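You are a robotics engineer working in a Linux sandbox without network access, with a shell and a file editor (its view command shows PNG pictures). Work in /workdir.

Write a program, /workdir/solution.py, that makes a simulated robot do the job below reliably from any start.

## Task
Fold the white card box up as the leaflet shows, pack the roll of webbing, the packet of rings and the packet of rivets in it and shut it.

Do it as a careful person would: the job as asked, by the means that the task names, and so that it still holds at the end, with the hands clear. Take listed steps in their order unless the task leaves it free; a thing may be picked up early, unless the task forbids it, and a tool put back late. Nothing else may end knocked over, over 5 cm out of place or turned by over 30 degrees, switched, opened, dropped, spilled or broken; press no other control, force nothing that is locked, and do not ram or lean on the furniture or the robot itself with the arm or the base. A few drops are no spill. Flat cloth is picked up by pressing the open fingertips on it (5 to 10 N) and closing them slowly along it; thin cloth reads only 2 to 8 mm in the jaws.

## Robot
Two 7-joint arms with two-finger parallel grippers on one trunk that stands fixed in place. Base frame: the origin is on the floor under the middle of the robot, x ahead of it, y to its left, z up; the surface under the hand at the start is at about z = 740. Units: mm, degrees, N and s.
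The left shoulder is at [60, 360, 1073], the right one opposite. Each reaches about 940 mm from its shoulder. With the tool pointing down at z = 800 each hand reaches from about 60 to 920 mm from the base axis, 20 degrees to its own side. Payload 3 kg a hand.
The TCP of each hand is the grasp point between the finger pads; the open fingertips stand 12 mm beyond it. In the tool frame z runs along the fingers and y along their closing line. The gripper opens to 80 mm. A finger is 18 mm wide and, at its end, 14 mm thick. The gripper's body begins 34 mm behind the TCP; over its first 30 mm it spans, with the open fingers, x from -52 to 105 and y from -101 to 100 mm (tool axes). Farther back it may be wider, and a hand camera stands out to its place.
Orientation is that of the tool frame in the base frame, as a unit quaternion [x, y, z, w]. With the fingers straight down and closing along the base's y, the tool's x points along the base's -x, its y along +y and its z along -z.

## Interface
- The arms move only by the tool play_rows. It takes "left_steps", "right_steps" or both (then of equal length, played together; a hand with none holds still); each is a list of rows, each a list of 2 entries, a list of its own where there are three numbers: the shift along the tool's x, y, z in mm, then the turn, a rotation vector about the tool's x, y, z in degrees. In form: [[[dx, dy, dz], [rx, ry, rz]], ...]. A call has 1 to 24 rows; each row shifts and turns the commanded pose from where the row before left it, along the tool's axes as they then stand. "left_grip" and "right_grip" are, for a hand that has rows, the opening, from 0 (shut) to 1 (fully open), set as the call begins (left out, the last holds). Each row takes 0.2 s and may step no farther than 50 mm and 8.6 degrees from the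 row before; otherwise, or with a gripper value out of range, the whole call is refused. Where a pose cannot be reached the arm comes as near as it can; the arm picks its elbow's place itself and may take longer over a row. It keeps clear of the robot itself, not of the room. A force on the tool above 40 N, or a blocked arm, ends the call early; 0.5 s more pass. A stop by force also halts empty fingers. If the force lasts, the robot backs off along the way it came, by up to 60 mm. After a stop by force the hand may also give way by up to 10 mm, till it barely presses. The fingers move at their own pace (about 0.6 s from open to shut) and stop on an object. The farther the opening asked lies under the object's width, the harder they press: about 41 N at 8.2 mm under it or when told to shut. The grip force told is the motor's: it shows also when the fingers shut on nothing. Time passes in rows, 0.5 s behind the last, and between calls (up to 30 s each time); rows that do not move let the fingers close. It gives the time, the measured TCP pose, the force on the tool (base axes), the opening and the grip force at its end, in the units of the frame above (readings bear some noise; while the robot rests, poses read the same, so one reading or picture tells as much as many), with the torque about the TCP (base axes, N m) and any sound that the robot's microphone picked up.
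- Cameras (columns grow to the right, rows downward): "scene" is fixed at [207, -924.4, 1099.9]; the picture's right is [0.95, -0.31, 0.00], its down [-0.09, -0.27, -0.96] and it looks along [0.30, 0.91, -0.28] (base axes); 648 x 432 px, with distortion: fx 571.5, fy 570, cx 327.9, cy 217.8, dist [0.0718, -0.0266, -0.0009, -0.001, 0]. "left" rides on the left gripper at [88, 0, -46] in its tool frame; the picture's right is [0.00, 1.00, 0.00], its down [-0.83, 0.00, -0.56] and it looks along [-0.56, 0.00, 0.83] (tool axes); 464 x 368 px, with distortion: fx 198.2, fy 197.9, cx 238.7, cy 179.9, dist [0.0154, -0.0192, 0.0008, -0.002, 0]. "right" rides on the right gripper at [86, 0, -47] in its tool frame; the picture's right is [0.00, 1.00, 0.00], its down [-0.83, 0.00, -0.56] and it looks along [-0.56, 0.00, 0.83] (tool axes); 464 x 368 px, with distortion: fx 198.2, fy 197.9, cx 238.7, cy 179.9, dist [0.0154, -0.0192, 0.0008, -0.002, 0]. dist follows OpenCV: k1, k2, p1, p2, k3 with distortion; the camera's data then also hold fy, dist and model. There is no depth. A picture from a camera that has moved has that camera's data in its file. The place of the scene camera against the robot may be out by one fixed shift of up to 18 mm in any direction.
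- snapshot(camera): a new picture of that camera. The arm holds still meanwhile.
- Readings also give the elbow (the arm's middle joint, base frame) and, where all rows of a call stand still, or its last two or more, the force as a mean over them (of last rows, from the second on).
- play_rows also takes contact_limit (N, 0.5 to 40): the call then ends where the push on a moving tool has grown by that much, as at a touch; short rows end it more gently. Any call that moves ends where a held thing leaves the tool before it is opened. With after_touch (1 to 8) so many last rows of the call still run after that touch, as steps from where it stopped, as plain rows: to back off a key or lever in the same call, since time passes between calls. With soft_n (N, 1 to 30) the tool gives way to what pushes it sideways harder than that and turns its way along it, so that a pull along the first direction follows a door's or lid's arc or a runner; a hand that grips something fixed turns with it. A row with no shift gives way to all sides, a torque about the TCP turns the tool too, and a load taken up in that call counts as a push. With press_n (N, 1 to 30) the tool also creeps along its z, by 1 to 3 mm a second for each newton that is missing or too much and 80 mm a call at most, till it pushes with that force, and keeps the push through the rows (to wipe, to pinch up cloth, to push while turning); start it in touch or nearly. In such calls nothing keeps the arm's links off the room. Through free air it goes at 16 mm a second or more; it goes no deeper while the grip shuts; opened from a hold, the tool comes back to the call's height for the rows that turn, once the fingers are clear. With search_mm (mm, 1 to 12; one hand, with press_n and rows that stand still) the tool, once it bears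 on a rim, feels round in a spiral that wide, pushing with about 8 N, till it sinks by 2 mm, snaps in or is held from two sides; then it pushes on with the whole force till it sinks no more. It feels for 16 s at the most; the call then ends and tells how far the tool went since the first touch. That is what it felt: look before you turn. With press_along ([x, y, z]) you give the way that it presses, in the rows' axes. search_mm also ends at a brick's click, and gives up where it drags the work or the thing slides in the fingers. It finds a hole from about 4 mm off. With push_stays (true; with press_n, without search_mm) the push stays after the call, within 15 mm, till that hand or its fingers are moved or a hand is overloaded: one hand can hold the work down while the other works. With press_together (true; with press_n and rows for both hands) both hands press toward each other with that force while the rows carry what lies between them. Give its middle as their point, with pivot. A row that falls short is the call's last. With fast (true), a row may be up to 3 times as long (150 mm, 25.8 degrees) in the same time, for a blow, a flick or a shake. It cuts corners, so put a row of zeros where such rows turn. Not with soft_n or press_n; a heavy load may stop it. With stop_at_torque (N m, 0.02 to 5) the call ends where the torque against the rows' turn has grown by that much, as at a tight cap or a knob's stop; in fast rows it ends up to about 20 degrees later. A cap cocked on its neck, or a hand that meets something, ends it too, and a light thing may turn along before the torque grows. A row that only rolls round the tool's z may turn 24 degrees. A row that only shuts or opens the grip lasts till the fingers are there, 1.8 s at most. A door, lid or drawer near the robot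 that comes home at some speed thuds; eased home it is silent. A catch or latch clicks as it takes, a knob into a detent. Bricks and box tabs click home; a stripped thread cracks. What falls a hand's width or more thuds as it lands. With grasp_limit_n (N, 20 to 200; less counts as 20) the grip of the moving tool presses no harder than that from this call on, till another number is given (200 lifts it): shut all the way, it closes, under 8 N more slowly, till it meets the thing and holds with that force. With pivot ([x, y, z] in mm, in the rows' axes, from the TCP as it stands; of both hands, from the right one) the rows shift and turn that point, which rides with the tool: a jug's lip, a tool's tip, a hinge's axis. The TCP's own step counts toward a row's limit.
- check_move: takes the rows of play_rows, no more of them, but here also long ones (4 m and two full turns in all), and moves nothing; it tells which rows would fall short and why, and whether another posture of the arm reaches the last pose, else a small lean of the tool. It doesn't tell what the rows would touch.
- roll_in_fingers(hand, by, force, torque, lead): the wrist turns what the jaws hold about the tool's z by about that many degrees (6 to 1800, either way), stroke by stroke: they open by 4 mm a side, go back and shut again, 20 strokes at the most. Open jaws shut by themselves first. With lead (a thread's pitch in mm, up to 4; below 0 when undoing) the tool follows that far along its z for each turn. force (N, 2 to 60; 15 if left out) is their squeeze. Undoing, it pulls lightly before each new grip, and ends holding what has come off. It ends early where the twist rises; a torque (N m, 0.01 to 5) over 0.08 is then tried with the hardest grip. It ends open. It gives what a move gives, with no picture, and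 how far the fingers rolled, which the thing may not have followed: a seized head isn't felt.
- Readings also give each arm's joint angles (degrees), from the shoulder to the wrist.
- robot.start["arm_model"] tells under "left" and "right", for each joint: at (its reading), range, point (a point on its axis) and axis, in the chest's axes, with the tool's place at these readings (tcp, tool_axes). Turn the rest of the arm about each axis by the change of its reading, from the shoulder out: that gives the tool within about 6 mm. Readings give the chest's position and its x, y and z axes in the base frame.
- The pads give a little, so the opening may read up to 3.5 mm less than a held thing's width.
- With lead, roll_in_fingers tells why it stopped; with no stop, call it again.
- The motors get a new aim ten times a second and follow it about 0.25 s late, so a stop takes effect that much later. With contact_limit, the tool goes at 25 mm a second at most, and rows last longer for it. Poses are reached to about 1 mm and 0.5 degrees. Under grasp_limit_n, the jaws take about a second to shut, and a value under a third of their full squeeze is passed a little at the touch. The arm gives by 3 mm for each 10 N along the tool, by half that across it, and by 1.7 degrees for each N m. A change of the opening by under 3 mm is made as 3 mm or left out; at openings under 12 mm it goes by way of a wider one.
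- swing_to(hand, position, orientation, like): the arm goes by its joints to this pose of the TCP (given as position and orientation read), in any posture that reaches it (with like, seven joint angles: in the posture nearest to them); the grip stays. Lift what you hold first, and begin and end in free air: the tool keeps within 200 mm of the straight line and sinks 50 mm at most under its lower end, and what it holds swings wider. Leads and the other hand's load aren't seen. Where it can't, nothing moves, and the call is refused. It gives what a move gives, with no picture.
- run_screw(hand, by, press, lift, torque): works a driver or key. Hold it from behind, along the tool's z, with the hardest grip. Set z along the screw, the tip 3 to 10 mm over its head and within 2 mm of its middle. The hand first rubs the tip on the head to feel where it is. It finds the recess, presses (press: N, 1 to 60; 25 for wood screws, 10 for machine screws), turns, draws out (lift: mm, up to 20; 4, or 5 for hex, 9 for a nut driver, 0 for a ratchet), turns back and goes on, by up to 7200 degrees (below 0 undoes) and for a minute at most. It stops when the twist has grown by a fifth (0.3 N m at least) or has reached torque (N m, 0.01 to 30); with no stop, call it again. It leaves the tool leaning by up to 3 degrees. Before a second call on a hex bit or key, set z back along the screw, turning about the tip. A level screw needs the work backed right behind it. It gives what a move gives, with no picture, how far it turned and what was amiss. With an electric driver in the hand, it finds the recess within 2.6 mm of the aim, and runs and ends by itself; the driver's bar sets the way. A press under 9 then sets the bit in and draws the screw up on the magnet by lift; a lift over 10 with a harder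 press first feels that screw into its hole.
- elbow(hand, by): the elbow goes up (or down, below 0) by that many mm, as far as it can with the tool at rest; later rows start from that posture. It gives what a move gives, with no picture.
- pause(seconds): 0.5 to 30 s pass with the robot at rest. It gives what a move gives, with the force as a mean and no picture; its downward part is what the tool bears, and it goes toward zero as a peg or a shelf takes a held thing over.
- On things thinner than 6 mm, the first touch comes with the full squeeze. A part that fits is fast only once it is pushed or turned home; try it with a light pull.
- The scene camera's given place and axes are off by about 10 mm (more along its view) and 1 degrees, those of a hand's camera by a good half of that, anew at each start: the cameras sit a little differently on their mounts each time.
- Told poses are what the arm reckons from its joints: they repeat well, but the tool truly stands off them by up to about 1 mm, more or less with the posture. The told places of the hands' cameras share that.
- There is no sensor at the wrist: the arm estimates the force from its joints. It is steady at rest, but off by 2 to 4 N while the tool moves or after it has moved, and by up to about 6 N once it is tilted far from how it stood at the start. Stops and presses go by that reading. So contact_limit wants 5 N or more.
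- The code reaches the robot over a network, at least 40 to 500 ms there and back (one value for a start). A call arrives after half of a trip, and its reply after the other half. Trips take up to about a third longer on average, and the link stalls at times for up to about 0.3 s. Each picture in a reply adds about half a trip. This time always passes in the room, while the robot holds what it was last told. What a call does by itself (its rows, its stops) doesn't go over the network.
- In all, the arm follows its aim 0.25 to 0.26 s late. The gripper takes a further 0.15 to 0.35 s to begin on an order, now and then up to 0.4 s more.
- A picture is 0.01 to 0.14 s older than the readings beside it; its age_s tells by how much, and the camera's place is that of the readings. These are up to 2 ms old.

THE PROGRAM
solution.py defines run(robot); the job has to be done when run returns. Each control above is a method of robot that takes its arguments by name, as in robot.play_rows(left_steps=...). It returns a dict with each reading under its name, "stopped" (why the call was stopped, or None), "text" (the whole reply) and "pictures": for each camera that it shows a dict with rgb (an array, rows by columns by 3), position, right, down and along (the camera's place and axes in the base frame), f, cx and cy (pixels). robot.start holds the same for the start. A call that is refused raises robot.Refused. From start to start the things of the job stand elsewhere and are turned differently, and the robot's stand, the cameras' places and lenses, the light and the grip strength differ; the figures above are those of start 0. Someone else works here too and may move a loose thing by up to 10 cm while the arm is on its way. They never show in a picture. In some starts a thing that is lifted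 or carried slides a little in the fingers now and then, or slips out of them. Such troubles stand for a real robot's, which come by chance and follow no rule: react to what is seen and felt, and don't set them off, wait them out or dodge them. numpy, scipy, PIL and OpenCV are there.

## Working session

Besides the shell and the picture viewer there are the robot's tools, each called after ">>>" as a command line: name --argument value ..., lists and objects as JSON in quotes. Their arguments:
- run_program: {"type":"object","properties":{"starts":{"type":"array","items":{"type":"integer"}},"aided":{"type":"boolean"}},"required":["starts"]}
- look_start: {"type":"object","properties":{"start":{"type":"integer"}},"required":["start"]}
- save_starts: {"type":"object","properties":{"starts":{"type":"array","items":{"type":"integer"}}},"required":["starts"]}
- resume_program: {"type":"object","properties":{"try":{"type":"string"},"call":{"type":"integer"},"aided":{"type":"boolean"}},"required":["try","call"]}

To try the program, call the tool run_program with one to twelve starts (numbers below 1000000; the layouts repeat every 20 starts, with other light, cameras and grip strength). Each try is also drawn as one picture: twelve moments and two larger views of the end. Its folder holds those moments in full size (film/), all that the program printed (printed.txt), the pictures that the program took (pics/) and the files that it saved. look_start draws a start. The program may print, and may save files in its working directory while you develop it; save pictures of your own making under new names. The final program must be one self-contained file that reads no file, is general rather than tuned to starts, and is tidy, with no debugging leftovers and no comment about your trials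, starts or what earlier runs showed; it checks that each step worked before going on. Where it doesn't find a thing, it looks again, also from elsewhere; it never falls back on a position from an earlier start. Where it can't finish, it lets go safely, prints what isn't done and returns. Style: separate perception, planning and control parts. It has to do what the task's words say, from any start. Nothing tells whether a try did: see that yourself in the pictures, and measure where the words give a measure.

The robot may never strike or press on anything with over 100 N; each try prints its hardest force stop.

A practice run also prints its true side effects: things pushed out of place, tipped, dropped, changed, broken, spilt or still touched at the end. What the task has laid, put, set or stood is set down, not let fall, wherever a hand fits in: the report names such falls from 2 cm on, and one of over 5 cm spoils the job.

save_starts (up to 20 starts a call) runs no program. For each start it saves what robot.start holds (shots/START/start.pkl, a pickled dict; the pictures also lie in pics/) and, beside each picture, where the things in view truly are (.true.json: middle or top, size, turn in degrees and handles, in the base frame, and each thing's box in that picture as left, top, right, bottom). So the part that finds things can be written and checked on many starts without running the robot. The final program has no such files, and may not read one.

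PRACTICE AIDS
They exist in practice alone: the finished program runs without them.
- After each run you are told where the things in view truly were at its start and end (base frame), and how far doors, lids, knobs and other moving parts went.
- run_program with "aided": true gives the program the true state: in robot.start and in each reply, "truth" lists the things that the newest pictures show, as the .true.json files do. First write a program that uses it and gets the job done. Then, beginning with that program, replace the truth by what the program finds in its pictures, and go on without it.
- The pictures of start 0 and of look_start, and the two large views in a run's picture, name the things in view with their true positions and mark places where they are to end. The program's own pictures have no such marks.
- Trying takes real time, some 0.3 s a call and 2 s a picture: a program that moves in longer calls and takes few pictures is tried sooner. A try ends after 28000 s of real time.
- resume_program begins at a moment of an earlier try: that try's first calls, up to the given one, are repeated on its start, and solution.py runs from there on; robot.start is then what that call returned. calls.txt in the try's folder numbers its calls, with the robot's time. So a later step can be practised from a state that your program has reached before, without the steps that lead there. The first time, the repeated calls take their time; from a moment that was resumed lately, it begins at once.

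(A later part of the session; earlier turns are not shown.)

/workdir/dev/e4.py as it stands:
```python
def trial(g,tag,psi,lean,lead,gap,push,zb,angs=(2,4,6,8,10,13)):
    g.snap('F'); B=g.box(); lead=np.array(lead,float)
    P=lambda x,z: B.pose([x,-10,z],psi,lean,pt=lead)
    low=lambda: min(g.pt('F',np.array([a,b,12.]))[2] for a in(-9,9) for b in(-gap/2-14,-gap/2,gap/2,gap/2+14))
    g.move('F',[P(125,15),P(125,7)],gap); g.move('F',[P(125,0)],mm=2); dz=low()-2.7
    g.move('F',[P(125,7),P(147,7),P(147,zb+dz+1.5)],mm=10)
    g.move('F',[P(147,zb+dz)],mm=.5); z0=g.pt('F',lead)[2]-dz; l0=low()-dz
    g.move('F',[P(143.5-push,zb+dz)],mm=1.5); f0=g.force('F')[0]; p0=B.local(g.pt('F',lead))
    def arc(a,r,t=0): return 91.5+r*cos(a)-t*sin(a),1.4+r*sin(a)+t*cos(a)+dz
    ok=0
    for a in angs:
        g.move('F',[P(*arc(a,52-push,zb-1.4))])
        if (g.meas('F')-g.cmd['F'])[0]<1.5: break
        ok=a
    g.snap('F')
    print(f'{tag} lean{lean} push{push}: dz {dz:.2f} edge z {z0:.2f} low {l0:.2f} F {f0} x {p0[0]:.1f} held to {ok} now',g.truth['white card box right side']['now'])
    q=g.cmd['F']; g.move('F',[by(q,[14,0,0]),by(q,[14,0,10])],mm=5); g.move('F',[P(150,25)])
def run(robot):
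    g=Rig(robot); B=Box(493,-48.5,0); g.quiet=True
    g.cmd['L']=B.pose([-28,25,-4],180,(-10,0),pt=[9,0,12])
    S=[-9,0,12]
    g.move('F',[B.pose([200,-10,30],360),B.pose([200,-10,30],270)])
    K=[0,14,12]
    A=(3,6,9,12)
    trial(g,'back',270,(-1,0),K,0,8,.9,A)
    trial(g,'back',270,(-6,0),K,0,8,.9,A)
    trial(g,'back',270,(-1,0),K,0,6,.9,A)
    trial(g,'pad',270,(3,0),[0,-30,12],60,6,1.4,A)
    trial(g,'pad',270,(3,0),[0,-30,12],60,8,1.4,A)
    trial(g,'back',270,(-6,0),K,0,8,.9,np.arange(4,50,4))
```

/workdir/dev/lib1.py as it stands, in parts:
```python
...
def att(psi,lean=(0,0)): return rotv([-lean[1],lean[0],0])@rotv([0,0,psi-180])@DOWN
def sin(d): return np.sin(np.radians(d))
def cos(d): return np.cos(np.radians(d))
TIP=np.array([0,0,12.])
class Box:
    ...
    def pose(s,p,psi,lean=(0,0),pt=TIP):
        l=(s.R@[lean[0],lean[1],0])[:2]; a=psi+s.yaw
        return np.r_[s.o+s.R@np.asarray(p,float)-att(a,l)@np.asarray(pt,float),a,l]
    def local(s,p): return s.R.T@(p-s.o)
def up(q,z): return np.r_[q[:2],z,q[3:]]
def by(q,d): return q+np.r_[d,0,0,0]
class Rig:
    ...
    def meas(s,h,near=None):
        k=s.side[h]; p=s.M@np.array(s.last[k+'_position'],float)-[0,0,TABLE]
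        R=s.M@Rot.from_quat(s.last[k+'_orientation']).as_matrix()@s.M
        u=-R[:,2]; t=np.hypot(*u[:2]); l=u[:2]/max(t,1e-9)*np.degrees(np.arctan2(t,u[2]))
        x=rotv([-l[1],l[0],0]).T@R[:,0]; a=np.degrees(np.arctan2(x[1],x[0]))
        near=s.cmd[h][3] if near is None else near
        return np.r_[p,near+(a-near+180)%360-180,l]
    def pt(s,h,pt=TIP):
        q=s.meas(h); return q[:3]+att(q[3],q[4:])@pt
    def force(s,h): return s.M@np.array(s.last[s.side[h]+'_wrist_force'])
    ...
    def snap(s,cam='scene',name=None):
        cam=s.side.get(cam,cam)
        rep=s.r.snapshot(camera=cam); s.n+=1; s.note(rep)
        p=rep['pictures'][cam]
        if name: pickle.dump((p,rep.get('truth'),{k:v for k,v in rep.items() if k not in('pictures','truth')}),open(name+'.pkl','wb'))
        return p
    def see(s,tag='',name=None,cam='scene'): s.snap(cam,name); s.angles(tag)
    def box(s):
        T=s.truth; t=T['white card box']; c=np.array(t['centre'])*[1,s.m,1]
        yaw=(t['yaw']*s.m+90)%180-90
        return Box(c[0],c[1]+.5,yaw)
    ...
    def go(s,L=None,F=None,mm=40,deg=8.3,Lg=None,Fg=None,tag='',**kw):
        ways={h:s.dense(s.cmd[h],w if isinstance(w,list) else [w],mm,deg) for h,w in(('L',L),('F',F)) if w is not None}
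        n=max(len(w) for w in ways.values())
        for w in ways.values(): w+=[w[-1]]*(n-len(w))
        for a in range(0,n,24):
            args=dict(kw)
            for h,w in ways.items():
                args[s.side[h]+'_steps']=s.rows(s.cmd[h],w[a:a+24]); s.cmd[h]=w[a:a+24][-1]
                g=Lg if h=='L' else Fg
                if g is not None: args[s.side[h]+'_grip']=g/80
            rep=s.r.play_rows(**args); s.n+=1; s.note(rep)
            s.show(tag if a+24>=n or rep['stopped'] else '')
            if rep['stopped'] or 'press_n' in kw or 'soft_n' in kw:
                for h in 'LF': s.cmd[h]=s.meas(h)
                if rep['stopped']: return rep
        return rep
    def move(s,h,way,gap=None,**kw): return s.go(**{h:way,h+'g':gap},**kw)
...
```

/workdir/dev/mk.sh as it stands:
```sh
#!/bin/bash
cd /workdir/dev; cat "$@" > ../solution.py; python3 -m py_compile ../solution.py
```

>>> resume_program --try "021_start0" --call 4 --aided true

```text
start 0: the program ran to its end; ended at 72 s after 41 calls; force stops 0; side effects: set box is still touched; picture: runs/024_start0/film.png
truly, at the start (base frame, mm): white card box middle [493.0, -49.0, 741.0], turned 0.0 degrees; roll of webbing middle [401.0, -391.0, 750.0], turned 9.0 degrees; white card box inside top [493.0, -48.0, 743.0], turned 0.0 degrees; packet of rings middle [683.0, -334.0, 750.0], turned 109.0 degrees; packet of rivets middle [546.0, 404.0, 750.0], turned -165.0 degrees; white card box lid middle [493.0, 170.0, 741.0], turned to 0.0 degrees (shut 90.0, open 0.0); white card box back wall middle [493.0, 63.0, 741.0], turned to -0.0 degrees (shut 90.0, open 0.0); white card box right lid wing middle [600.0, 173.0, 741.0], turned to 0.0 degrees (shut 90.0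, open 0.0); white card box right back ear middle [610.0, 62.0, 741.0], turned to 0.0 degrees (shut 90.0, open 0.0); white card box left lid wing middle [386.0, 173.0, 741.0], turned to 0.0 degrees (shut 90.0, open 0.0); white card box lid flap middle [494.0, 272.0, 741.0], turned to 0.0 degrees (shut 90.0, open 0.0); white card box left back ear middle [376.0, 63.0, 741.0], turned to 0.0 degrees (shut 90.0, open 0.0); white card box inner wall middle [492.0, -219.0, 741.0], turned to -0.0 degrees (shut 90.0, open 0.0); white card box right side middle [610.0, -50.0, 741.0], turned to 0.0 degrees (shut 90.0, open 0.0); white card box wall top middle [492.0, -191.0, 741.0], turned to -0.0 degrees (shut 90.0, open 0.0); white card box front wall middle [493.0, -162.0, 741.0], turned to -0.0 degrees (shut 90.0, open 0.0)
truly, at the end (base frame, mm): white card box middle [493.0, -52.0, 741.0], turned -1.0 degrees; roll of webbing middle [401.0, -391.0, 750.0], turned 9.0 degrees; white card box inside top [493.0, -50.0, 743.0], turned -1.0 degrees; packet of rings middle [683.0, -334.0, 750.0], turned 109.0 degrees; packet of rivets middle [546.0, 404.0, 750.0], turned -165.0 degrees; white card box right side middle [611.0, -54.0, 741.0], turned to 0.0 degrees (shut 90.0, open 0.0); white card box back wall middle [495.0, 61.0, 741.0], turned to 0.1 degrees (shut 90.0, open 0.0); white card box left side middle [376.0, -50.0, 742.0], turned to 0.1 degrees (shut 90.0, open 0.0); white card box right front ear middle [608.0, -166.0, 742.0], turned to 0.0 degrees (shut 90.0, open 0.0); white card box left back ear middle [378.0, 62.0, 742.0], turned to 0.1 degrees (shut 90.0, open 0.0); white card box right back ear middle [612.0, 58.0, 742.0], turned to 0.1 degrees (shut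 90.0, open 0.0); white card box front wall middle [492.0, -164.0, 742.0], turned to 0.0 degrees (shut 90.0, open 0.0); white card box left front ear middle [375.0, -162.0, 742.0], turned to -0.0 degrees (shut 90.0, open 0.0); white card box wall top middle [491.0, -193.0, 742.0], turned to -0.0 degrees (shut 90.0, open 0.0); white card box lid middle [497.0, 168.0, 742.0], turned to -0.0 degrees (shut 90.0, open 0.0); white card box inner wall middle [491.0, -221.0, 742.0], turned to -0.0 degrees (shut 90.0, open 0.0)
truly, parts that move: white card box lid turns from 90 (shut) to 0 (open) degrees: 0 at the start, -0.1 to 0 on the way, -0 at the end; white card box back wall turns from 90 (shut) to 0 (open) degrees: -0 at the start, -0 to 0.1 on the way, 0.1 at the end; white card box right lid wing turns from 90 (shut) to 0 (open) degrees: 0 at the start, 0 to 0 on the way, 0 at the end; white card box right back ear turns from 90 (shut) to 0 (open) degrees: 0 at the start, 0 to 0.1 on the way, 0.1 at the end; white card box left lid wing turns from 90 (shut) to 0 (open) degrees: 0 at the start, 0 to 0 on the way, 0 at the end; white card box lid flap turns from 90 (shut) to 0 (open) degrees: 0 at the start, 0 to 0 on the way, 0 at the end; white card box left back ear turns from 90 (shut) to 0 (open) degrees: 0 at the start, 0 to 0.1 on the way, 0.1 at the end; white card box inner wall turns from 90 (shut) to 0 (open) degrees: -0 at the start, -0 to -0 on the way, -0 at the end
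back lean(-1, 0) push8: dz 0.35 edge z 0.66 low 0.65 F 9.4 x 140.3 held to 12 now 11.4
back lean(-6, 0) push8: dz 0.12 edge z 0.62 low 0.60 F 9.3 x 140.8 held to 12 now 11.2
back lean(-1, 0) push6: dz 0.62 edge z 1.34 low 1.34 F 7.9 x 141.6 held to 12 now 10.3
HANDS TOO CLOSE -9.781496663368198 None
```

```bash
cd /workdir; python3 - <<'EOF'
s=open('dev/e4.py').read()
i=s.index("    A=(3,6,9,12)")
s=s[:i]+"""    trial(g,'back',270,(-3,0),K,0,7,.9,np.arange(4,70,4)); g.see()
"""
s=s.replace("if (g.meas('F')-g.cmd['F'])[0]<1.5: break","print(a,B.local(g.pt('F',lead)),g.force('F'))\n        if np.linalg.norm((g.meas('F')-g.cmd['F'])[:3])<1.5: break")
open('dev/e4.py','w').write(s)
EOF
dev/mk.sh lib1.py geo.py e4.py
```

```text
(no output)
```

>>> resume_program --try "021_start0" --call 4 --aided true

```text
start 0: the program ran to its end; ended at 44 s after 22 calls; force stops 0; side effects: set box is still touched; set box right side is still touched; picture: runs/025_start0/film.png
truly, at the start (base frame, mm): white card box middle [493.0, -49.0, 741.0], turned 0.0 degrees; roll of webbing middle [401.0, -391.0, 750.0], turned 9.0 degrees; white card box inside top [493.0, -48.0, 743.0], turned 0.0 degrees; packet of rings middle [683.0, -334.0, 750.0], turned 109.0 degrees; packet of rivets middle [546.0, 404.0, 750.0], turned -165.0 degrees; white card box lid middle [493.0, 170.0, 741.0], turned to 0.0 degrees (shut 90.0, open 0.0); white card box back wall middle [493.0, 63.0, 741.0], turned to -0.0 degrees (shut 90.0, open 0.0); white card box right lid wing middle [600.0, 173.0, 741.0], turned to 0.0 degrees (shut 90.0, open 0.0); white card box right back ear middle [610.0, 62.0, 741.0], turned to 0.0 degrees (shut 90.0, open 0.0); white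 card box left lid wing middle [386.0, 173.0, 741.0], turned to 0.0 degrees (shut 90.0, open 0.0); white card box lid flap middle [494.0, 272.0, 741.0], turned to 0.0 degrees (shut 90.0, open 0.0); white card box left back ear middle [376.0, 63.0, 741.0], turned to 0.0 degrees (shut 90.0, open 0.0); white card box inner wall middle [492.0, -219.0, 741.0], turned to -0.0 degrees (shut 90.0, open 0.0); white card box right side middle [610.0, -50.0, 741.0], turned to 0.0 degrees (shut 90.0, open 0.0); white card box wall top middle [492.0, -191.0, 741.0], turned to -0.0 degrees (shut 90.0, open 0.0); white card box front wall middle [493.0, -162.0, 741.0], turned to -0.0 degrees (shut 90.0, open 0.0)
truly, at the end (base frame, mm): white card box middle [494.0, -51.0, 741.0], turned -1.0 degrees; roll of webbing middle [401.0, -391.0, 750.0], turned 9.0 degrees; white card box inside top [494.0, -49.0, 743.0], turned -1.0 degrees; packet of rings middle [683.0, -334.0, 750.0], turned 109.0 degrees; packet of rivets middle [546.0, 404.0, 750.0], turned -165.0 degrees; white card box right side middle [600.0, -52.0, 763.0], turned to 56.1 degrees (shut 90.0, open 0.0); white card box back wall middle [495.0, 61.0, 741.0], turned to 0.1 degrees (shut 90.0, open 0.0); white card box left side middle [377.0, -50.0, 742.0], turned to 0.1 degrees (shut 90.0, open 0.0); white card box right front ear middle [599.0, -165.0, 763.0], turned to 0.0 degrees (shut 90.0, open 0.0); white card box left back ear middle [378.0, 62.0, 742.0], turned to 0.1 degrees (shut 90.0, open 0.0); white card box right back ear middle [601.0, 60.0, 763.0], turned to 0.1 degrees (shut 90.0, open 0.0); white card box front wall middle [493.0, -163.0, 742.0], turned to 0.0 degrees (shut 90.0, open 0.0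); white card box left front ear middle [376.0, -163.0, 742.0], turned to -0.0 degrees (shut 90.0, open 0.0); white card box wall top middle [493.0, -192.0, 742.0], turned to -0.0 degrees (shut 90.0, open 0.0); white card box lid middle [496.0, 168.0, 742.0], turned to -0.1 degrees (shut 90.0, open 0.0); white card box inner wall middle [492.0, -221.0, 742.0], turned to -0.0 degrees (shut 90.0, open 0.0)
truly, parts that move: white card box lid turns from 90 (shut) to 0 (open) degrees: 0 at the start, -0.1 to 0 on the way, -0.1 at the end; white card box back wall turns from 90 (shut) to 0 (open) degrees: -0 at the start, -0 to 0.1 on the way, 0.1 at the end; white card box right lid wing turns from 90 (shut) to 0 (open) degrees: 0 at the start, 0 to 0 on the way, 0 at the end; white card box right back ear turns from 90 (shut) to 0 (open) degrees: 0 at the start, 0 to 0.1 on the way, 0.1 at the end; white card box left lid wing turns from 90 (shut) to 0 (open) degrees: 0 at the start, 0 to 0 on the way, 0 at the end; white card box lid flap turns from 90 (shut) to 0 (open) degrees: 0 at the start, 0 to 0 on the way, 0 at the end; white card box left back ear turns from 90 (shut) to 0 (open) degrees: 0 at the start, 0 to 0.1 on the way, 0.1 at the end; white card box inner wall turns from 90 (shut) to 0 (open) degrees: -0 at the start, -0 to -0 on the way, -0 at the end
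4 [140.  -12.2   4.8] [ 6.5  0.1 -0.7]
8 [139.8 -12.1   7.5] [ 6.2  0.9 -1.6]
12 [139.2 -12.1  10.4] [ 5.6  1.2 -3.6]
16 [138.4 -12.3  13.4] [ 5.9  1.6 -4.6]
20 [137.5 -12.3  16.7] [ 7.2  0.6 -4.7]
24 [136.6 -12.2  19.7] [ 7.7  0.4 -2.3]
28 [135.3 -12.3  22.4] [ 7.  -0.4 -2.4]
32 [133.6 -12.3  25.7] [ 7.1 -0.7 -1.5]
36 [132.1 -12.4  28.3] [ 7.5  0.1 -0.2]
40 [130.3 -12.5  30.9] [ 6.8 -0.7 -0.9]
44 [128.  -12.1  34.3] [ 7.3 -1.4 -0.1]
48 [125.4 -12.1  37.3] [6.8 0.4 0.5]
52 [123.1 -12.   39.3] [6.9 1.  1. ]
56 [120.7 -12.1  41.3] [ 6.2 -0.7  1.7]
60 [118.3 -12.2  42.7] [6.1 0.2 2.4]
HANDS TOO CLOSE 6.142339157325779 None
```

```bash
cd /workdir
cat > dev/ops.py <<'EOF'
def az(v): return np.degrees(np.arctan2(v[1],v[0]))
def psi_for(h,a): 
    lo=100 if h=='F' else -70
    return lo+(a-lo)%360
def other(h): return 'F' if h=='L' else 'L'
def tool_pt(psi,u,gap=0):
    "tip edge of the hand that lies farthest along u"
    d=att(psi).T@np.r_[u,0]
    return np.array([9*np.round(d[0]),(gap/2+14)*np.round(d[1]),12.])
def lowest(g,h,gap=0): return min(g.pt(h,np.array([a,b,12.]))[2] for a in(-9,9) for b in(-gap/2-14,gap/2+14))
def travel(g,h,q,gap=None,z=110):
    c=g.cmd[h]; z0=max(z,c[2]); z1=max(z,q[2])
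    g.move(h,[up(c,z0),up(q,z1),q],gap)
def hold(g,B,h,p,psi,lean=(0,0),gap=70,depth=7,pre=(0,0),pt=TIP):
    P=lambda z,d=(0,0): B.pose([p[0]+d[0],p[1]+d[1],z],psi,lean,pt)
    travel(g,h,P(9),gap); g.move(h,[P(3-depth),P(3-depth,pre)],mm=2,tag='hold')
def release(g,h,z=110,to=None):
    c=g.cmd[h]; g.move(h,[by(c,[0,0,14]),up(c,max(z,c[2]+14))]+([to] if to is not None else []))
def bite(g,B,h,H,u,r,top=45,push=7,psi=None):
    H=np.array(H,float); u=np.array(u,float)
    psi=psi or psi_for(h,az(u)+90 if (az(u)+90)%360 in(((270,180) if h=='F' else (90,180))) else az(u)-90)
    lead=tool_pt(psi,-u)
    P=lambda s,z: B.pose(np.r_[H+u*s,z],psi,-3*u,lead)
    travel(g,h,P(r-18,8),0); g.move(h,[P(r-18,0)],mm=2); dz=lowest(g,h)-2.7
    g.move(h,[P(r-18,7),P(r+3.5,7),P(r+3.5,2.4+dz)],mm=10)
    g.move(h,[P(r+3.5,.9+dz)],mm=.5); z0=lowest(g,h)-dz
    g.move(h,[P(r-push,.9+dz)],mm=1.5); f=g.force(h)
    g.move(h,[P((r-push)*cos(a)+.5*sin(a),1.4+dz+(r-push)*sin(a)-.5*cos(a)) for a in np.arange(3,top+.1,3)])
    print(f'bite dz {dz:.2f} z0 {z0:.2f} f {f} left',(g.meas(h)-g.cmd[h])[:3])
    g.move(h,[P(r*cos(top)+3,r*sin(top)+8),P(r+8,r*sin(top)+8)],mm=10)
    return dz
def fold(g,B,h,H,u,r,top,dz,first=15,side=(0,0)):
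    H=np.array(H,float); u=np.array(u,float); psi=psi_for(h,az(u)); lead=tool_pt(psi,-u)
    P=lambda s,z,l=0: B.pose(np.r_[H+u*s,z+dz],psi,l*u+np.array(side),lead)
    c=g.cmd[h]; g.move(h,[up(P(r+8,0),c[2]),P(r+8,3)])
    way=[]
    for a in np.arange(first,90,5): way.append(P(r*cos(a)+1.4*sin(a),max(3,1.4+r*sin(a)-11)))
    k=r-11
    for a in np.r_[np.arange(90,top,5),top]: way.append(P(k*cos(a)+1.4*sin(a),1.4+k*sin(a)-1.4*cos(a),min(8,(a-90)/4) if top<150 else 0))
    g.move(h,way,tag='fold'); g.move(h,[way[-1]]*2); g.see('peak')
    g.move(h,way[::-3][1:7]+[P(r/2,r+10)])
def ear(g,B,h,sx,sy,top=165,z=18):
    psi=270 if h=='F' else 90
    hx,hy=sx*94,sy*83
    P=lambda x,y,z=z,gap=80: B.pose([x+sx*(gap/2+7),y,z],psi)   # x,y: middle of the inner finger
    k=36
    def at(a):
        d=np.array([-sx*sin(a),sy*cos(a)]); n=np.array([sx*cos(a),sy*sin(a)])
        c=np.array([hx,hy])+k*d+n*(1.4+7*abs(n[0])+9*abs(n[1]))
        return P(*c)
    travel(g,h,at(-25),80)
    g.move(h,[at(a) for a in np.arange(-15,136,10)],tag='ear'); g.see('swept')
    d=40; gap=1.4+d*np.tan(np.radians(180-top))+1.4/cos(180-top)
    q=lambda gp: B.pose([sx*(94.5-gp/2),sy*(83-d+9),z],psi)
    for gp in(60,42,28,gap): g.move(h,[q(gp)]*2,gp)
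    g.move(h,[q(gap)]*3,tag='pinch'); g.see('pinched')
    g.move(h,[q(30)]*2,30); g.move(h,[q(30),up(q(30),85)],mm=12); g.see('rest')
EOF
cat > dev/e5.py <<'EOF'
def side(g,sx):
    h='F' if sx>0 else 'L'; o=other(h); sy=1 if o=='L' else -1
    g.snap(); B=g.box()
    hold(g,B,o,(-sx*32,sy*25),180 if sx>0 else 360,(-sx*10,0),pre=(sx*2,0),pt=[9,0,12])
    dz=bite(g,B,h,(sx*91.5,-sy*5),(sx,0),52); g.see('bitten')
    fold(g,B,h,(sx*91.5,-sy*45),(sx,0),52,148,dz); g.see('rest')
    release(g,h,to=B.pose([sx*150,-sy*200,150],g.cmd[h][3])); release(g,o,to=B.pose([-sx*60,sy*200,150],g.cmd[o][3]))
def run(robot):
    g=Rig(robot); B=g.box()
    g.go(L=[B.pose([-80,200,200],180)],F=[B.pose([170,-200,200],270)])
    side(g,1); side(g,-1); g.see('sides','s')
    print('MARK sides',g.n)
    B=g.box(); hold(g,B,'L',(0,112),180,gap=80)
    for sx in(1,-1): ear(g,B,'F',sx,-1)
    release(g,'F',to=B.pose([0,-250,150],270)); release(g,'L',to=B.pose([0,250,150],180))
    g.snap(); B=g.box(); hold(g,B,'F',(0,-112),180,gap=80)
    for sx in(1,-1): ear(g,B,'L',sx,1)
    release(g,'L',to=B.pose([0,250,150],90)); release(g,'F',to=B.pose([0,-250,150],180))
    g.see('ears','e'); print('MARK ears',g.n)
EOF
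dev/mk.sh lib1.py geo.py ops.py e5.py
```

```text
(no output)
```

>>> run_program --starts '[0]' --aided true

```text
start 0: the program ran to its end; ended at 213 s after 100 calls; force stops 0; side effects: none; picture: runs/026_start0/film.png
truly, at the start (base frame, mm): white card box middle [493.0, -49.0, 741.0], turned 0.0 degrees; roll of webbing middle [401.0, -391.0, 750.0], turned 9.0 degrees; white card box inside top [493.0, -48.0, 743.0], turned 0.0 degrees; packet of rings middle [683.0, -334.0, 750.0], turned 109.0 degrees; packet of rivets middle [546.0, 404.0, 750.0], turned -165.0 degrees; white card box lid middle [493.0, 170.0, 741.0], turned to 0.0 degrees (shut 90.0, open 0.0); white card box back wall middle [493.0, 63.0, 741.0], turned to -0.0 degrees (shut 90.0, open 0.0); white card box right lid wing middle [600.0, 173.0, 741.0], turned to 0.0 degrees (shut 90.0, open 0.0); white card box right back ear middle [610.0, 62.0, 741.0], turned to 0.0 degrees (shut 90.0, open 0.0); white card box left lid wing middle [386.0, 173.0, 741.0], turned to 0.0 degrees (shut 90.0, open 0.0); white card box lid flap middle [494.0, 272.0, 741.0], turned to 0.0 degrees (shut 90.0, open 0.0); white card box left back ear middle [376.0, 63.0, 741.0], turned to 0.0 degrees (shut 90.0, open 0.0); white card box inner wall middle [492.0, -219.0, 741.0], turned to -0.0 degrees (shut 90.0, open 0.0); white card box right side middle [610.0, -50.0, 741.0], turned to 0.0 degrees (shut 90.0, open 0.0); white card box wall top middle [492.0, -191.0, 741.0], turned to -0.0 degrees (shut 90.0, open 0.0); white card box front wall middle [493.0, -162.0, 741.0], turned to -0.0 degrees (shut 90.0, open 0.0)
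truly, at the end (base frame, mm): white card box middle [426.0, 9.0, 742.0], turned -12.0 degrees; roll of webbing middle [401.0, -391.0, 750.0], turned 9.0 degrees; white card box inside top [426.0, 11.0, 743.0], turned -12.0 degrees; packet of rings middle [683.0, -334.0, 750.0], turned 109.0 degrees; packet of rivets middle [546.0, 404.0, 750.0], turned -165.0 degrees; white card box inner wall middle [391.0, -157.0, 742.0], turned to 0.2 degrees (shut 90.0, open 0.0); white card box wall top middle [397.0, -129.0, 742.0], turned to -0.2 degrees (shut 90.0, open 0.0); white card box front wall middle [403.0, -101.0, 742.0], turned to 0.0 degrees (shut 90.0, open 0.0); white card box right front ear middle [498.0, -121.0, 766.0], turned to -0.8 degrees (shut 90.0, open 0.0); white card box left front ear middle [288.0, -77.0, 742.0], turned to 0.0 degrees (shut 90.0, open 0.0); white card box lid middle [470.0, 224.0, 741.0], turned to 0.0 degrees (shut 90.0, open 0.0); white card box left lid wing middle [366.0, 249.0, 742.0], turned to 0.0 degrees (shut 90.0, open 0.0); white card box lid flap middle [491.0, 324.0, 741.0], turned to 0.0 degrees (shut 90.0, open 0.0); white card box right side middle [520.0, -11.0, 767.0], turned to 78.5 degrees (shut 90.0, open 0.0); white card box back wall middle [448.0, 119.0, 741.0], turned to -0.0 degrees (shut 90.0, open 0.0); white card box right lid wing middle [575.0, 205.0, 742.0], turned to 0.0 degrees (shut 90.0, open 0.0)
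truly, parts that move: white card box lid turns from 90 (shut) to 0 (open) degrees: 0 at the start, -0.1 to 0 on the way, 0 at the end; white card box back wall turns from 90 (shut) to 0 (open) degrees: -0 at the start, -0 to 0.1 on the way, -0 at the end; white card box right lid wing turns from 90 (shut) to 0 (open) degrees: 0 at the start, 0 to 0 on the way, 0 at the end; white card box right back ear turns from 90 (shut) to 0 (open) degrees: 0 at the start, -15.9 to 0.1 on the way, -2.4 at the end; white card box left lid wing turns from 90 (shut) to 0 (open) degrees: 0 at the start, 0 to 0 on the way, 0 at the end; white card box lid flap turns from 90 (shut) to 0 (open) degrees: 0 at the start, 0 to 0 on the way, 0 at the end; white card box left back ear turns from 90 (shut) to 0 (open) degrees: 0 at the start, 0 to 0.1 on the way, 0.1 at the end; white card box inner wall turns from 90 (shut) to 0 (open) degrees: -0 at the start, -0 to 0.3 on the way, 0.2 at the end
 approached as far as the arm can: row 21 (row 21: the arm would meet the other arm; short by 3.0 mm and 1.0 degrees)']
[35] fold t=88 L: d[-23.1  11.7 110.2] F[ 0.1 -0.3  0.6] g0.0 F: d[ 2.2 -0.6  7.1] F[-2.1 -1.5 17.9] g69.6  ['left hand out of reach, approached as far as the arm can: row 1 (row 1: the arm would meet the other arm; short by 4.0 mm and 0.0 degrees)']
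    peak rbe=-2 rfe=-2 rs=78 [([494.0, -51.0, 741.0], 0.0, 0)]
    rest rbe=-2 rfe=-2 rs=78 [([494.0, -51.0, 741.0], 0.0, 0)]
    sides rbe=-2 rfe=-2 rs=78 [([494.0, -51.0, 741.0], 0.0, 0)]
MARK sides 42
[44] hold t=106 L: d[-35.6  17.2 106. ] F[-0.9 -0.8 -0.3] g80.0 F: d[0.4 0.5 0.1] F[-3.4  1.1  0.7] g69.6  
[46] ear t=115 L: d[-35.4  16.7 104.9] F[-0.2 -0.5 -0.1] g80.0 F: d[ 0.  -0.3  0.3] F[-3.2  0.4  1.3] g79.6  
    swept rbe=-2 rs=80 [([448.0, -11.0, 741.0], -8.0, 0)]
[52] pinch t=123 L: d[-35.4  16.7 104.9] F[-0.1  0.3  0. ] g80.0 F: d[-0.1 -0.9  0.6] F[-2.8  1.   0.3] g13.6  
    pinched rbe=-2 rfe=-1 rs=79 [([425.0, 9.0, 741.0], -12.0, 0)]
    rest rbe=-2 rfe=-1 rs=79 [([425.0, 9.0, 741.0], -12.0, 0)]
[58] ear t=136 L: d[-35.3  16.7 104.9] F[1.2 0.  0.6] g80.0 F: d[ 0.1 -0.8  0.1] F[-1.7  1.1 -0.6] g80.0  
    swept rbe=-2 rfe=-1 rs=79 [([425.0, 9.0, 741.0], -12.0, 0)]
[64] pinch t=144 L: d[-35.3  16.7 104.9] F[ 0.4 -0.5 -0.1] g80.0 F: d[ 0.  -0.6  0.7] F[-2.6 -0.7 -0.8] g14.0  
    pinched rbe=-2 rfe=-1 rs=79 [([425.0, 9.0, 741.0], -12.0, 0)]
    rest rbe=-2 rfe=-1 rs=79 [([425.0, 9.0, 741.0], -12.0, 0)]
[73] hold t=163 L: d[-36.   16.9 105.6] F[-0.4 -0.3  0. ] g80.0 F: d[0.3 0.8 7.4] F[-5.7 -3.4 21.3] g79.6  
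[75] ear t=172 L: d[-34.2  20.7 103. ] F[-0.2 -0.7  0.5] g80.0 F: d[0.4 0.9 7.4] F[-5.  -3.2 21.3] g79.6  
    swept rbe=-2 rfe=-1 rs=79 [([426.0, 9.0, 741.0], -12.0, 0)]
[81] pinch t=181 L: d[-33.4  19.  103.3] F[-0.4 -1.1  0.1] g14.0 F: d[0.5 1.  7.4] F[-5.  -3.2 21.3] g79.6  
    pinched rbe=-2 rfe=-1 rs=79 [([426.0, 9.0, 741.0], -12.0, 0)]
    rest rbe=-2 rfe=-1 rs=79 [([426.0, 9.0, 741.0], -12.0, 0)]
[87] ear t=193 L: d[-36.5   5.9 115.6] F[ 0.6 -0.7  0.3] g79.6 F: d[0.7 1.  7.4] F[-3.6 -0.2 19.4] g79.6  
    swept rbe=-2 rfe=-1 rs=79 [([426.0, 9.0, 741.0], -12.0, 0)]
[93] pinch t=201 L: d[-35.5   6.4 114.9] F[ 0.2 -1.1 -0.3] g13.6 F: d[0.7 1.1 7.4] F[-4.3 -0.4 21.4] g79.6  
    pinched rbe=-2 rfe=-1 rs=78 [([426.0, 9.0, 741.0], -12.0, 0)]
    rest rbe=-2 rfe=-1 rs=78 [([426.0, 9.0, 741.0], -12.0, 0)]
    ears rfe=-1 rs=78 [([426.0, 9.0, 742.0], -12.0, 0)]
MARK ears 100
```

```bash
cd /workdir; cut -c1-260 runs/026_start0/printed.txt | head -40
```

```text
[4] hold t=9 L: d[-1.1 -1.6  6.7] F[-4.4  2.3 16.2] g70.0 F: d[-0.3 -0.4  0.7] F[-1.9 -0.8  0.2] g80.0  
bite dz 0.37 z0 1.26 f [10.   3.1 -1.1] left [ 4.4 -2.   2.7]
    bitten rs=17 [([494.0, -51.0, 741.0], 0.0, 0)]
[15] fold t=39 L: d[-0.8 -2.2  6.6] F[-4.1  0.2 15.5] g70.0 F: d[ 3.1 -0.3  5.1] F[ 2.5 -0.9  8.7] g0.0  
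    peak rbe=-16 rfe=-16 rs=142 [([494.0, -51.0, 741.0], 0.0, 0)]
    rest rbe=-2 rfe=-2 rs=79 [([494.0, -51.0, 741.0], 0.0, 0)]
[24] hold t=57 L: d[-0.4 -0.5  0.5] F[ 1.6 -0.7 -1.4] g70.0 F: d[ 2.3 -0.9  7.1] F[-1.9 -2.2 18.2] g69.6  
[25]  t=61 L: d[ 2.8  9.1 92.5] F[0.4 0.  0.2] g0.0 F: d[ 2.2 -0.8  7.1] F[-1.8 -2.2 18.3] g69.6  ['left hand out of reach, approached as far as the arm can: row 13 (row 13: the arm would meet the other arm; short by 10.0 mm and 4.0 degrees)']
bite dz 89.49 z0 92.50 f [-0.5 -1.5  0.2] left [ 2.6  8.7 92. ]
    bitten rbe=-2 rfe=-2 rs=78 [([494.0, -51.0, 741.0], 0.0, 0)]
[34]  t=87 L: d[-14.3  11.8 100.8] F[-0.2  0.   0.6] g0.0 F: d[ 2.2 -0.7  7.1] F[-2.  -1.2 18. ] g69.6  ['left hand out of reach, approached as far as the arm can: row 21 (row 21: the arm would meet the other arm; short by 3.0 mm and 1.0 degrees)']
[35] fold t=88 L: d[-23.1  11.7 110.2] F[ 0.1 -0.3  0.6] g0.0 F: d[ 2.2 -0.6  7.1] F[-2.1 -1.5 17.9] g69.6  ['left hand out of reach, approached as far as the arm can: row 1 (row 1: the arm would meet the other arm; short by 4.0 mm and 0.0 degrees)']
    peak rbe=-2 rfe=-2 rs=78 [([494.0, -51.0, 741.0], 0.0, 0)]
    rest rbe=-2 rfe=-2 rs=78 [([494.0, -51.0, 741.0], 0.0, 0)]
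    sides rbe=-2 rfe=-2 rs=78 [([494.0, -51.0, 741.0], 0.0, 0)]
MARK sides 42
[44] hold t=106 L: d[-35.6  17.2 106. ] F[-0.9 -0.8 -0.3] g80.0 F: d[0.4 0.5 0.1] F[-3.4  1.1  0.7] g69.6  
[46] ear t=115 L: d[-35.4  16.7 104.9] F[-0.2 -0.5 -0.1] g80.0 F: d[ 0.  -0.3  0.3] F[-3.2  0.4  1.3] g79.6  
    swept rbe=-2 rs=80 [([448.0, -11.0, 741.0], -8.0, 0)]
[52] pinch t=123 L: d[-35.4  16.7 104.9] F[-0.1  0.3  0. ] g80.0 F: d[-0.1 -0.9  0.6] F[-2.8  1.   0.3] g13.6  
    pinched rbe=-2 rfe=-1 rs=79 [([425.0, 9.0, 741.0], -12.0, 0)]
    rest rbe=-2 rfe=-1 rs=79 [([425.0, 9.0, 741.0], -12.0, 0)]
[58] ear t=136 L: d[-35.3  16.7 104.9] F[1.2 0.  0.6] g80.0 F: d[ 0.1 -0.8  0.1] F[-1.7  1.1 -0.6] g80.0  
    swept rbe=-2 rfe=-1 rs=79 [([425.0, 9.0, 741.0], -12.0, 0)]
[64] pinch t=144 L: d[-35.3  16.7 104.9] F[ 0.4 -0.5 -0.1] g80.0 F: d[ 0.  -0.6  0.7] F[-2.6 -0.7 -0.8] g14.0  
    pinched rbe=-2 rfe=-1 rs=79 [([425.0, 9.0, 741.0], -12.0, 0)]
    rest rbe=-2 rfe=-1 rs=79 [([425.0, 9.0, 741.0], -12.0, 0)]
[73] hold t=163 L: d[-36.   16.9 105.6] F[-0.4 -0.3  0. ] g80.0 F: d[0.3 0.8 7.4] F[-5.7 -3.4 21.3] g79.6  
[75] ear t=172 L: d[-34.2  20.7 103. ] F[-0.2 -0.7  0.5] g80.0 F: d[0.4 0.9 7.4] F[-5.  -3.2 21.3] g79.6  
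    swept rbe=-2 rfe=-1 rs=79 [([426.0, 9.0, 741.0], -12.0, 0)]
[81] pinch t=181 L: d[-33.4  19.  103.3] F[-0.4 -1.1  0.1] g14.0 F: d[0.5 1.  7.4] F[-5.  -3.2 21.3] g79.6  
    pinched rbe=-2 rfe=-1 rs=79 [([426.0, 9.0, 741.0], -12.0, 0)]
    rest rbe=-2 rfe=-1 rs=79 [([426.0, 9.0, 741.0], -12.0, 0)]
[87] ear t=193 L: d[-36.5   5.9 115.6] F[ 0.6 -0.7  0.3] g79.6 F: d[0.7 1.  7.4] F[-3.6 -0.2 19.4] g79.6  
    swept rbe=-2 rfe=-1 rs=79 [([426.0, 9.0, 741.0], -12.0, 0)]
[93] pinch t=201 L: d[-35.5   6.4 114.9] F[ 0.2 -1.1 -0.3] g13.6 F: d[0.7 1.1 7.4] F[-4.3 -0.4 21.4] g79.6  
    pinched rbe=-2 rfe=-1 rs=78 [([426.0, 9.0, 741.0], -12.0, 0)]
    rest rbe=-2 rfe=-1 rs=78 [([426.0, 9.0, 741.0], -12.0, 0)]
    ears rfe=-1 rs=78 [([426.0, 9.0, 742.0], -12.0, 0)]
MARK ears 100
```

```bash
cd /workdir; python3 - <<'EOF'
s=open('dev/lib1.py').read()
s=s.replace("""            if rep['stopped'] or 'press_n' in kw""","""            if 'short by' in rep['text'] and not kw.get('contact_limit'): raise SystemExit(print('SHORT',tag))
            if rep['stopped'] or 'press_n' in kw""")
open('dev/lib1.py','w').write(s)
s=open('dev/ops.py').read()
s=s.replace("def bite(g,B,h,H,u,r,top=45,push=7,psi=None):","def bite(g,B,h,H,u,r,top=45,push=7,psi=None,holder=None):")
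s=s.replace("    travel(g,h,P(r-18,8),0); g.move(h,[P(r-18,0)],mm=2)","    travel(g,h,P(r-18,8),0)\n    if holder: holder()\n    g.move(h,[P(r-18,0)],mm=2)")
s=s.replace("l*u+np.array(side),lead)","l*u+np.array(side)*min(1,z/25),lead)")
open('dev/ops.py','w').write(s)
EOF
cat > dev/e5.py <<'EOF'
def side(g,sx):
    h='F' if sx>0 else 'L'; o=other(h); sy=1 if o=='L' else -1
    g.snap(); B=g.box()
    H=lambda: hold(g,B,o,(-sx*32,sy*30),180 if sx>0 else 360,(-sx*10,0),pre=(sx*2,0),pt=[9,0,12])
    if sx>0: H()
    dz=bite(g,B,h,(sx*91.5,-sy*12),(sx,0),52,holder=None if sx>0 else H); g.see('bitten')
    fold(g,B,h,(sx*91.5,-sy*50),(sx,0),52,155,dz,side=(0,-sy*12)); g.see('rest')
    release(g,'F',to=B.pose([100,-200,150],g.cmd['F'][3])); release(g,'L',to=B.pose([-60,200,150],g.cmd['L'][3]))
def run(robot):
    g=Rig(robot); B=g.box()
    g.go(L=[B.pose([-80,200,200],180)],F=[B.pose([170,-200,200],270)])
    side(g,1); side(g,-1); g.see('sides','s')
    print('MARK sides',g.n)
    B=g.box(); hold(g,B,'L',(0,112),180,gap=80)
    for sx in(1,-1): ear(g,B,'F',sx,-1)
    release(g,'F',to=B.pose([0,-250,150],270)); release(g,'L',to=B.pose([0,250,150],180))
    g.snap(); B=g.box(); hold(g,B,'F',(0,-112),180,gap=80)
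    for sx in(1,-1): ear(g,B,'L',sx,1)
    release(g,'L',to=B.pose([0,250,150],90)); release(g,'F',to=B.pose([0,-250,150],180))
    g.see('ears','e'); print('MARK ears',g.n)
EOF
sed -i 's/min(8,(a-90)\/4) if top<150 else 0/min(8,(a-90)\/4) if top<160 else 0/' dev/ops.py
dev/mk.sh lib1.py geo.py ops.py e5.py
```

```text
(no output)
```

>>> run_program --starts '[0]' --aided true

```text
start 0: the program ran to its end; ended at 209 s after 100 calls; force stops 1, the hardest at 40 N; side effects: none; picture: runs/027_start0/film.png
truly, at the start (base frame, mm): white card box middle [493.0, -49.0, 741.0], turned 0.0 degrees; roll of webbing middle [401.0, -391.0, 750.0], turned 9.0 degrees; white card box inside top [493.0, -48.0, 743.0], turned 0.0 degrees; packet of rings middle [683.0, -334.0, 750.0], turned 109.0 degrees; packet of rivets middle [546.0, 404.0, 750.0], turned -165.0 degrees; white card box lid middle [493.0, 170.0, 741.0], turned to 0.0 degrees (shut 90.0, open 0.0); white card box back wall middle [493.0, 63.0, 741.0], turned to -0.0 degrees (shut 90.0, open 0.0); white card box right lid wing middle [600.0, 173.0, 741.0], turned to 0.0 degrees (shut 90.0, open 0.0); white card box right back ear middle [610.0, 62.0, 741.0], turned to 0.0 degrees (shut 90.0, open 0.0); white card box left lid wing middle [386.0, 173.0, 741.0], turned to 0.0 degrees (shut 90.0, open 0.0); white card box lid flap middle [494.0, 272.0, 741.0], turned to 0.0 degrees (shut 90.0, open 0.0); white card box left back ear middle [376.0, 63.0, 741.0], turned to 0.0 degrees (shut 90.0, open 0.0); white card box inner wall middle [492.0, -219.0, 741.0], turned to -0.0 degrees (shut 90.0, open 0.0); white card box right side middle [610.0, -50.0, 741.0], turned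 to 0.0 degrees (shut 90.0, open 0.0); white card box wall top middle [492.0, -191.0, 741.0], turned to -0.0 degrees (shut 90.0, open 0.0); white card box front wall middle [493.0, -162.0, 741.0], turned to -0.0 degrees (shut 90.0, open 0.0)
truly, at the end (base frame, mm): white card box middle [490.0, -49.0, 742.0], turned -2.0 degrees; roll of webbing middle [401.0, -391.0, 750.0], turned 9.0 degrees; white card box inside top [490.0, -47.0, 743.0], turned -2.0 degrees; packet of rings middle [683.0, -334.0, 750.0], turned 109.0 degrees; packet of rivets middle [546.0, 404.0, 750.0], turned -165.0 degrees; white card box lid middle [496.0, 170.0, 741.0], turned to 0.0 degrees (shut 90.0, open 0.0); white card box lid flap middle [499.0, 273.0, 741.0], turned to 0.0 degrees (shut 90.0, open 0.0); white card box inner wall middle [486.0, -218.0, 742.0], turned to 0.1 degrees (shut 90.0, open 0.0); white card box right lid wing middle [603.0, 171.0, 742.0], turned to 0.1 degrees (shut 90.0, open 0.0); white card box wall top middle [486.0, -190.0, 742.0], turned to -0.1 degrees (shut 90.0, open 0.0); white card box left lid wing middle [390.0, 177.0, 742.0], turned to 0.1 degrees (shut 90.0, open 0.0); white card box back wall middle [493.0, 63.0, 742.0], turned to -0.0 degrees (shut 90.0, open 0.0); white card box front wall middle [487.0, -161.0, 742.0], turned to 0.0 degrees (shut 90.0, open 0.0); white card box left front ear middle [371.0, -158.0, 748.0], turned to 0.0 degrees (shut 90.0, open 0.0); white card box left back ear middle [377.0, 66.0, 748.0], turned to 0.1 degrees (shut 90.0, open 0.0); white card box right back ear middle [610.0, 60.0, 742.0], turned to 0.0 degrees (shut 90.0, open 0.0)
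truly, parts that move: white card box lid turns from 90 (shut) to 0 (open) degrees: 0 at the start, 0 to 0 on the way, 0 at the end; white card box back wall turns from 90 (shut) to 0 (open) degrees: -0 at the start, -0 to -0 on the way, -0 at the end; white card box right lid wing turns from 90 (shut) to 0 (open) degrees: 0 at the start, 0 to 0.1 on the way, 0.1 at the end; white card box right back ear turns from 90 (shut) to 0 (open) degrees: 0 at the start, 0 to 0.1 on the way, 0 at the end; white card box left lid wing turns from 90 (shut) to 0 (open) degrees: 0 at the start, 0 to 0.1 on the way, 0.1 at the end; white card box lid flap turns from 90 (shut) to 0 (open) degrees: 0 at the start, 0 to 0 on the way, 0 at the end; white card box left back ear turns from 90 (shut) to 0 (open) degrees: 0 at the start, 0 to 0.1 on the way, 0.1 at the end; white card box inner wall turns from 90 (shut) to 0 (open) degrees: -0 at the start, -0 to 0.2 on the way, 0.1 at the end
 dz 0.27 z0 1.29 f [-2.2  0.4 -0.5] left [0.6 0.1 0.6]
    bitten  [([488.0, -49.0, 741.0], -1.0, 0)]
[15] fold t=39 L: d[ 0.1 -0.3  0.1] F[ 0.6 -0.9  0.8] g70.0 F: d[ 0.3 -0.8  0.1] F[-0.7 -0.8 -0.5] g0.0  
    peak  [([488.0, -49.0, 741.0], -1.0, 0)]
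    rest  [([489.0, -49.0, 741.0], -1.0, 0)]
[25] hold t=60 L: d[0.9 0.3 0.4] F[ 0.  -0.8  0.9] g0.0 F: d[2.3 0.2 7. ] F[-2.2 -2.3 17.2] g70.2  
bite dz -0.22 z0 1.49 f [-9.1  1.3  2.8] left [-4.2  0.9  0. ]
    bitten ls=14 [([491.0, -49.0, 741.0], -1.0, 0)]
[35] fold t=85 L: d[0.9 0.5 0.7] F[ 0.4 -1.3  0.8] g0.0 F: d[3.6 0.2 7.1] F[ 2.2  0.4 15.5] g70.2  
    peak ls=16 [([491.0, -48.0, 741.0], -1.0, 0)]
    rest ls=16 [([491.0, -48.0, 741.0], -1.0, 0)]
    sides  [([490.0, -49.0, 741.0], -2.0, 0)]
MARK sides 42
[44] hold t=101 L: d[1.1 0.2 7.2] F[-6.   2.3 17. ] g80.0 F: d[-0.5 -0.4  0.1] F[-2.2  0.1 -0.1] g70.2  
[46] ear t=110 L: d[ 1.5 -0.1  7.2] F[-2.7  1.  15.9] g80.0 F: d[-0.1 -0.3  0.5] F[-2.9  0.8 -1. ] g80.0  
    swept  [([490.0, -49.0, 741.0], -2.0, 0)]
[52] pinch t=119 L: d[ 1.6 -0.1  7.2] F[-3.1  1.2 16.2] g80.0 F: d[-0.1 -0.9  1.1] F[-3.2 -0.4  0.1] g14.0  
    pinched  [([490.0, -49.0, 741.0], -2.0, 0)]
    rest ls=16 [([490.0, -49.0, 741.0], -2.0, 0)]
[58] ear t=132 L: d[ 2.  -0.3  6.8] F[-2.3  0.5 15.5] g80.0 F: d[-0.5 -0.5  0.8] F[-2.7  0.2 -1.5] g79.6  
    swept ls=16 [([490.0, -49.0, 741.0], -2.0, 0)]
[64] pinch t=140 L: d[ 2.  -0.4  6.8] F[-2.5  0.9 16. ] g80.0 F: d[-0.  -0.1  1. ] F[-1.4 -0.3  0.5] g13.6  
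    pinched ls=16 [([491.0, -49.0, 741.0], -2.0, 0)]
    rest ls=16 [([491.0, -49.0, 741.0], -2.0, 0)]
[73] hold t=158 L: d[ 0.3  0.4 -0.3] F[ 0.  -0.9 -0.9] g80.0 F: d[ 0.3 -0.1  7.4] F[-7.1 -2.7 19.7] g80.0  
[75] ear t=167 L: d[-0.   0.  -0.7] F[ 0.1 -0.5 -1.3] g80.0 F: d[0.4 0.  7.4] F[-6.8 -2.1 20.2] g80.0  
    swept ls=16 [([490.0, -49.0, 741.0], -2.0, 0)]
[81] pinch t=176 L: d[ 0.9 -0.  -0.4] F[-0.6 -0.5 -1.1] g14.0 F: d[0.5 0.  7.4] F[-6.6 -2.3 20.1] g80.0  
    pinched ls=16 [([490.0, -49.0, 741.0], -2.0, 0)]
    rest ls=16 [([490.0, -49.0, 741.0], -2.0, 0)]
[87] ear t=189 L: d[ 1.   0.1 -0.1] F[ 0.5 -0.3  0.1] g80.0 F: d[0.7 0.1 7.4] F[-6.4 -3.1 19.8] g80.0  
    swept ls=16 [([491.0, -49.0, 741.0], -2.0, 0)]
[93] pinch t=198 L: d[1.  0.1 0.3] F[ 0.2 -1.3  0. ] g14.0 F: d[0.8 0.1 7.4] F[-6.  -2.6 19.3] g80.0  
    pinched ls=16 [([491.0, -49.0, 741.0], -2.0, 0)]
    rest ls=16 [([491.0, -49.0, 741.0], -2.0, 0)]
    ears  [([490.0, -49.0, 742.0], -2.0, 0)]
MARK ears 100
```

```bash
cd /workdir; cut -c1-300 runs/027_start0/printed.txt | head -6; head -36 runs/027_start0/calls.txt | tr '\n' ';'
```

```text
[4] hold t=10 L: d[-1.7 -0.5  6.9] F[-0.3  0.6  2.1] g70.0 F: d[ 0.3 -0.4  0.2] F[-1.5  0.   0.7] g80.0 STOP stopped in row 8 (left hand): the force on the tool passed its limit at 40 N (the readings are from after the stop); the commanded pose is now the mea 
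bite dz 0.27 z0 1.29 f [-2.2  0.4 -0.5] left [0.6 0.1 0.6]
    bitten  [([488.0, -49.0, 741.0], -1.0, 0)]
[15] fold t=39 L: d[ 0.1 -0.3  0.1] F[ 0.6 -0.9  0.8] g70.0 F: d[ 0.3 -0.8  0.1] F[-0.7 -0.8 -0.5] g0.0  
    peak  [([488.0, -49.0, 741.0], -1.0, 0)]
    rest  [([489.0, -49.0, 741.0], -1.0, 0)]
1 3.2 s play_rows;2 3.6 s snapshot;3 6.9 s play_rows;4 9.6 s play_rows;5 14.2 s play_rows;6 15.9 s play_rows;7 17.8 s play_rows;8 19.3 s play_rows;9 21.6 s play_rows;10 25.5 s play_rows;11 27.5 s play_rows;12 27.9 s snapshot;13 31.8 s play_rows;14 37.5 s play_rows;15 39.4 s play_rows;16 40.7 s play_rows;17 41.1 s snapshot;18 43.6 s play_rows;19 44.0 s snapshot;20 46.2 s play_rows;21 48.7 s play_rows;22 49.1 s snapshot;23 54.3 s play_rows;24 57.7 s play_rows;25 60.2 s play_rows;26 61.9 s play_rows;27 63.8 s play_rows;28 65.3 s play_rows;29 67.6 s play_rows;30 71.5 s play_rows;31 73.4 s play_rows;32 73.8 s snapshot;33 77.7 s play_rows;34 83.4 s play_rows;35 85.4 s play_rows;36 86.7 s play_rows;
```

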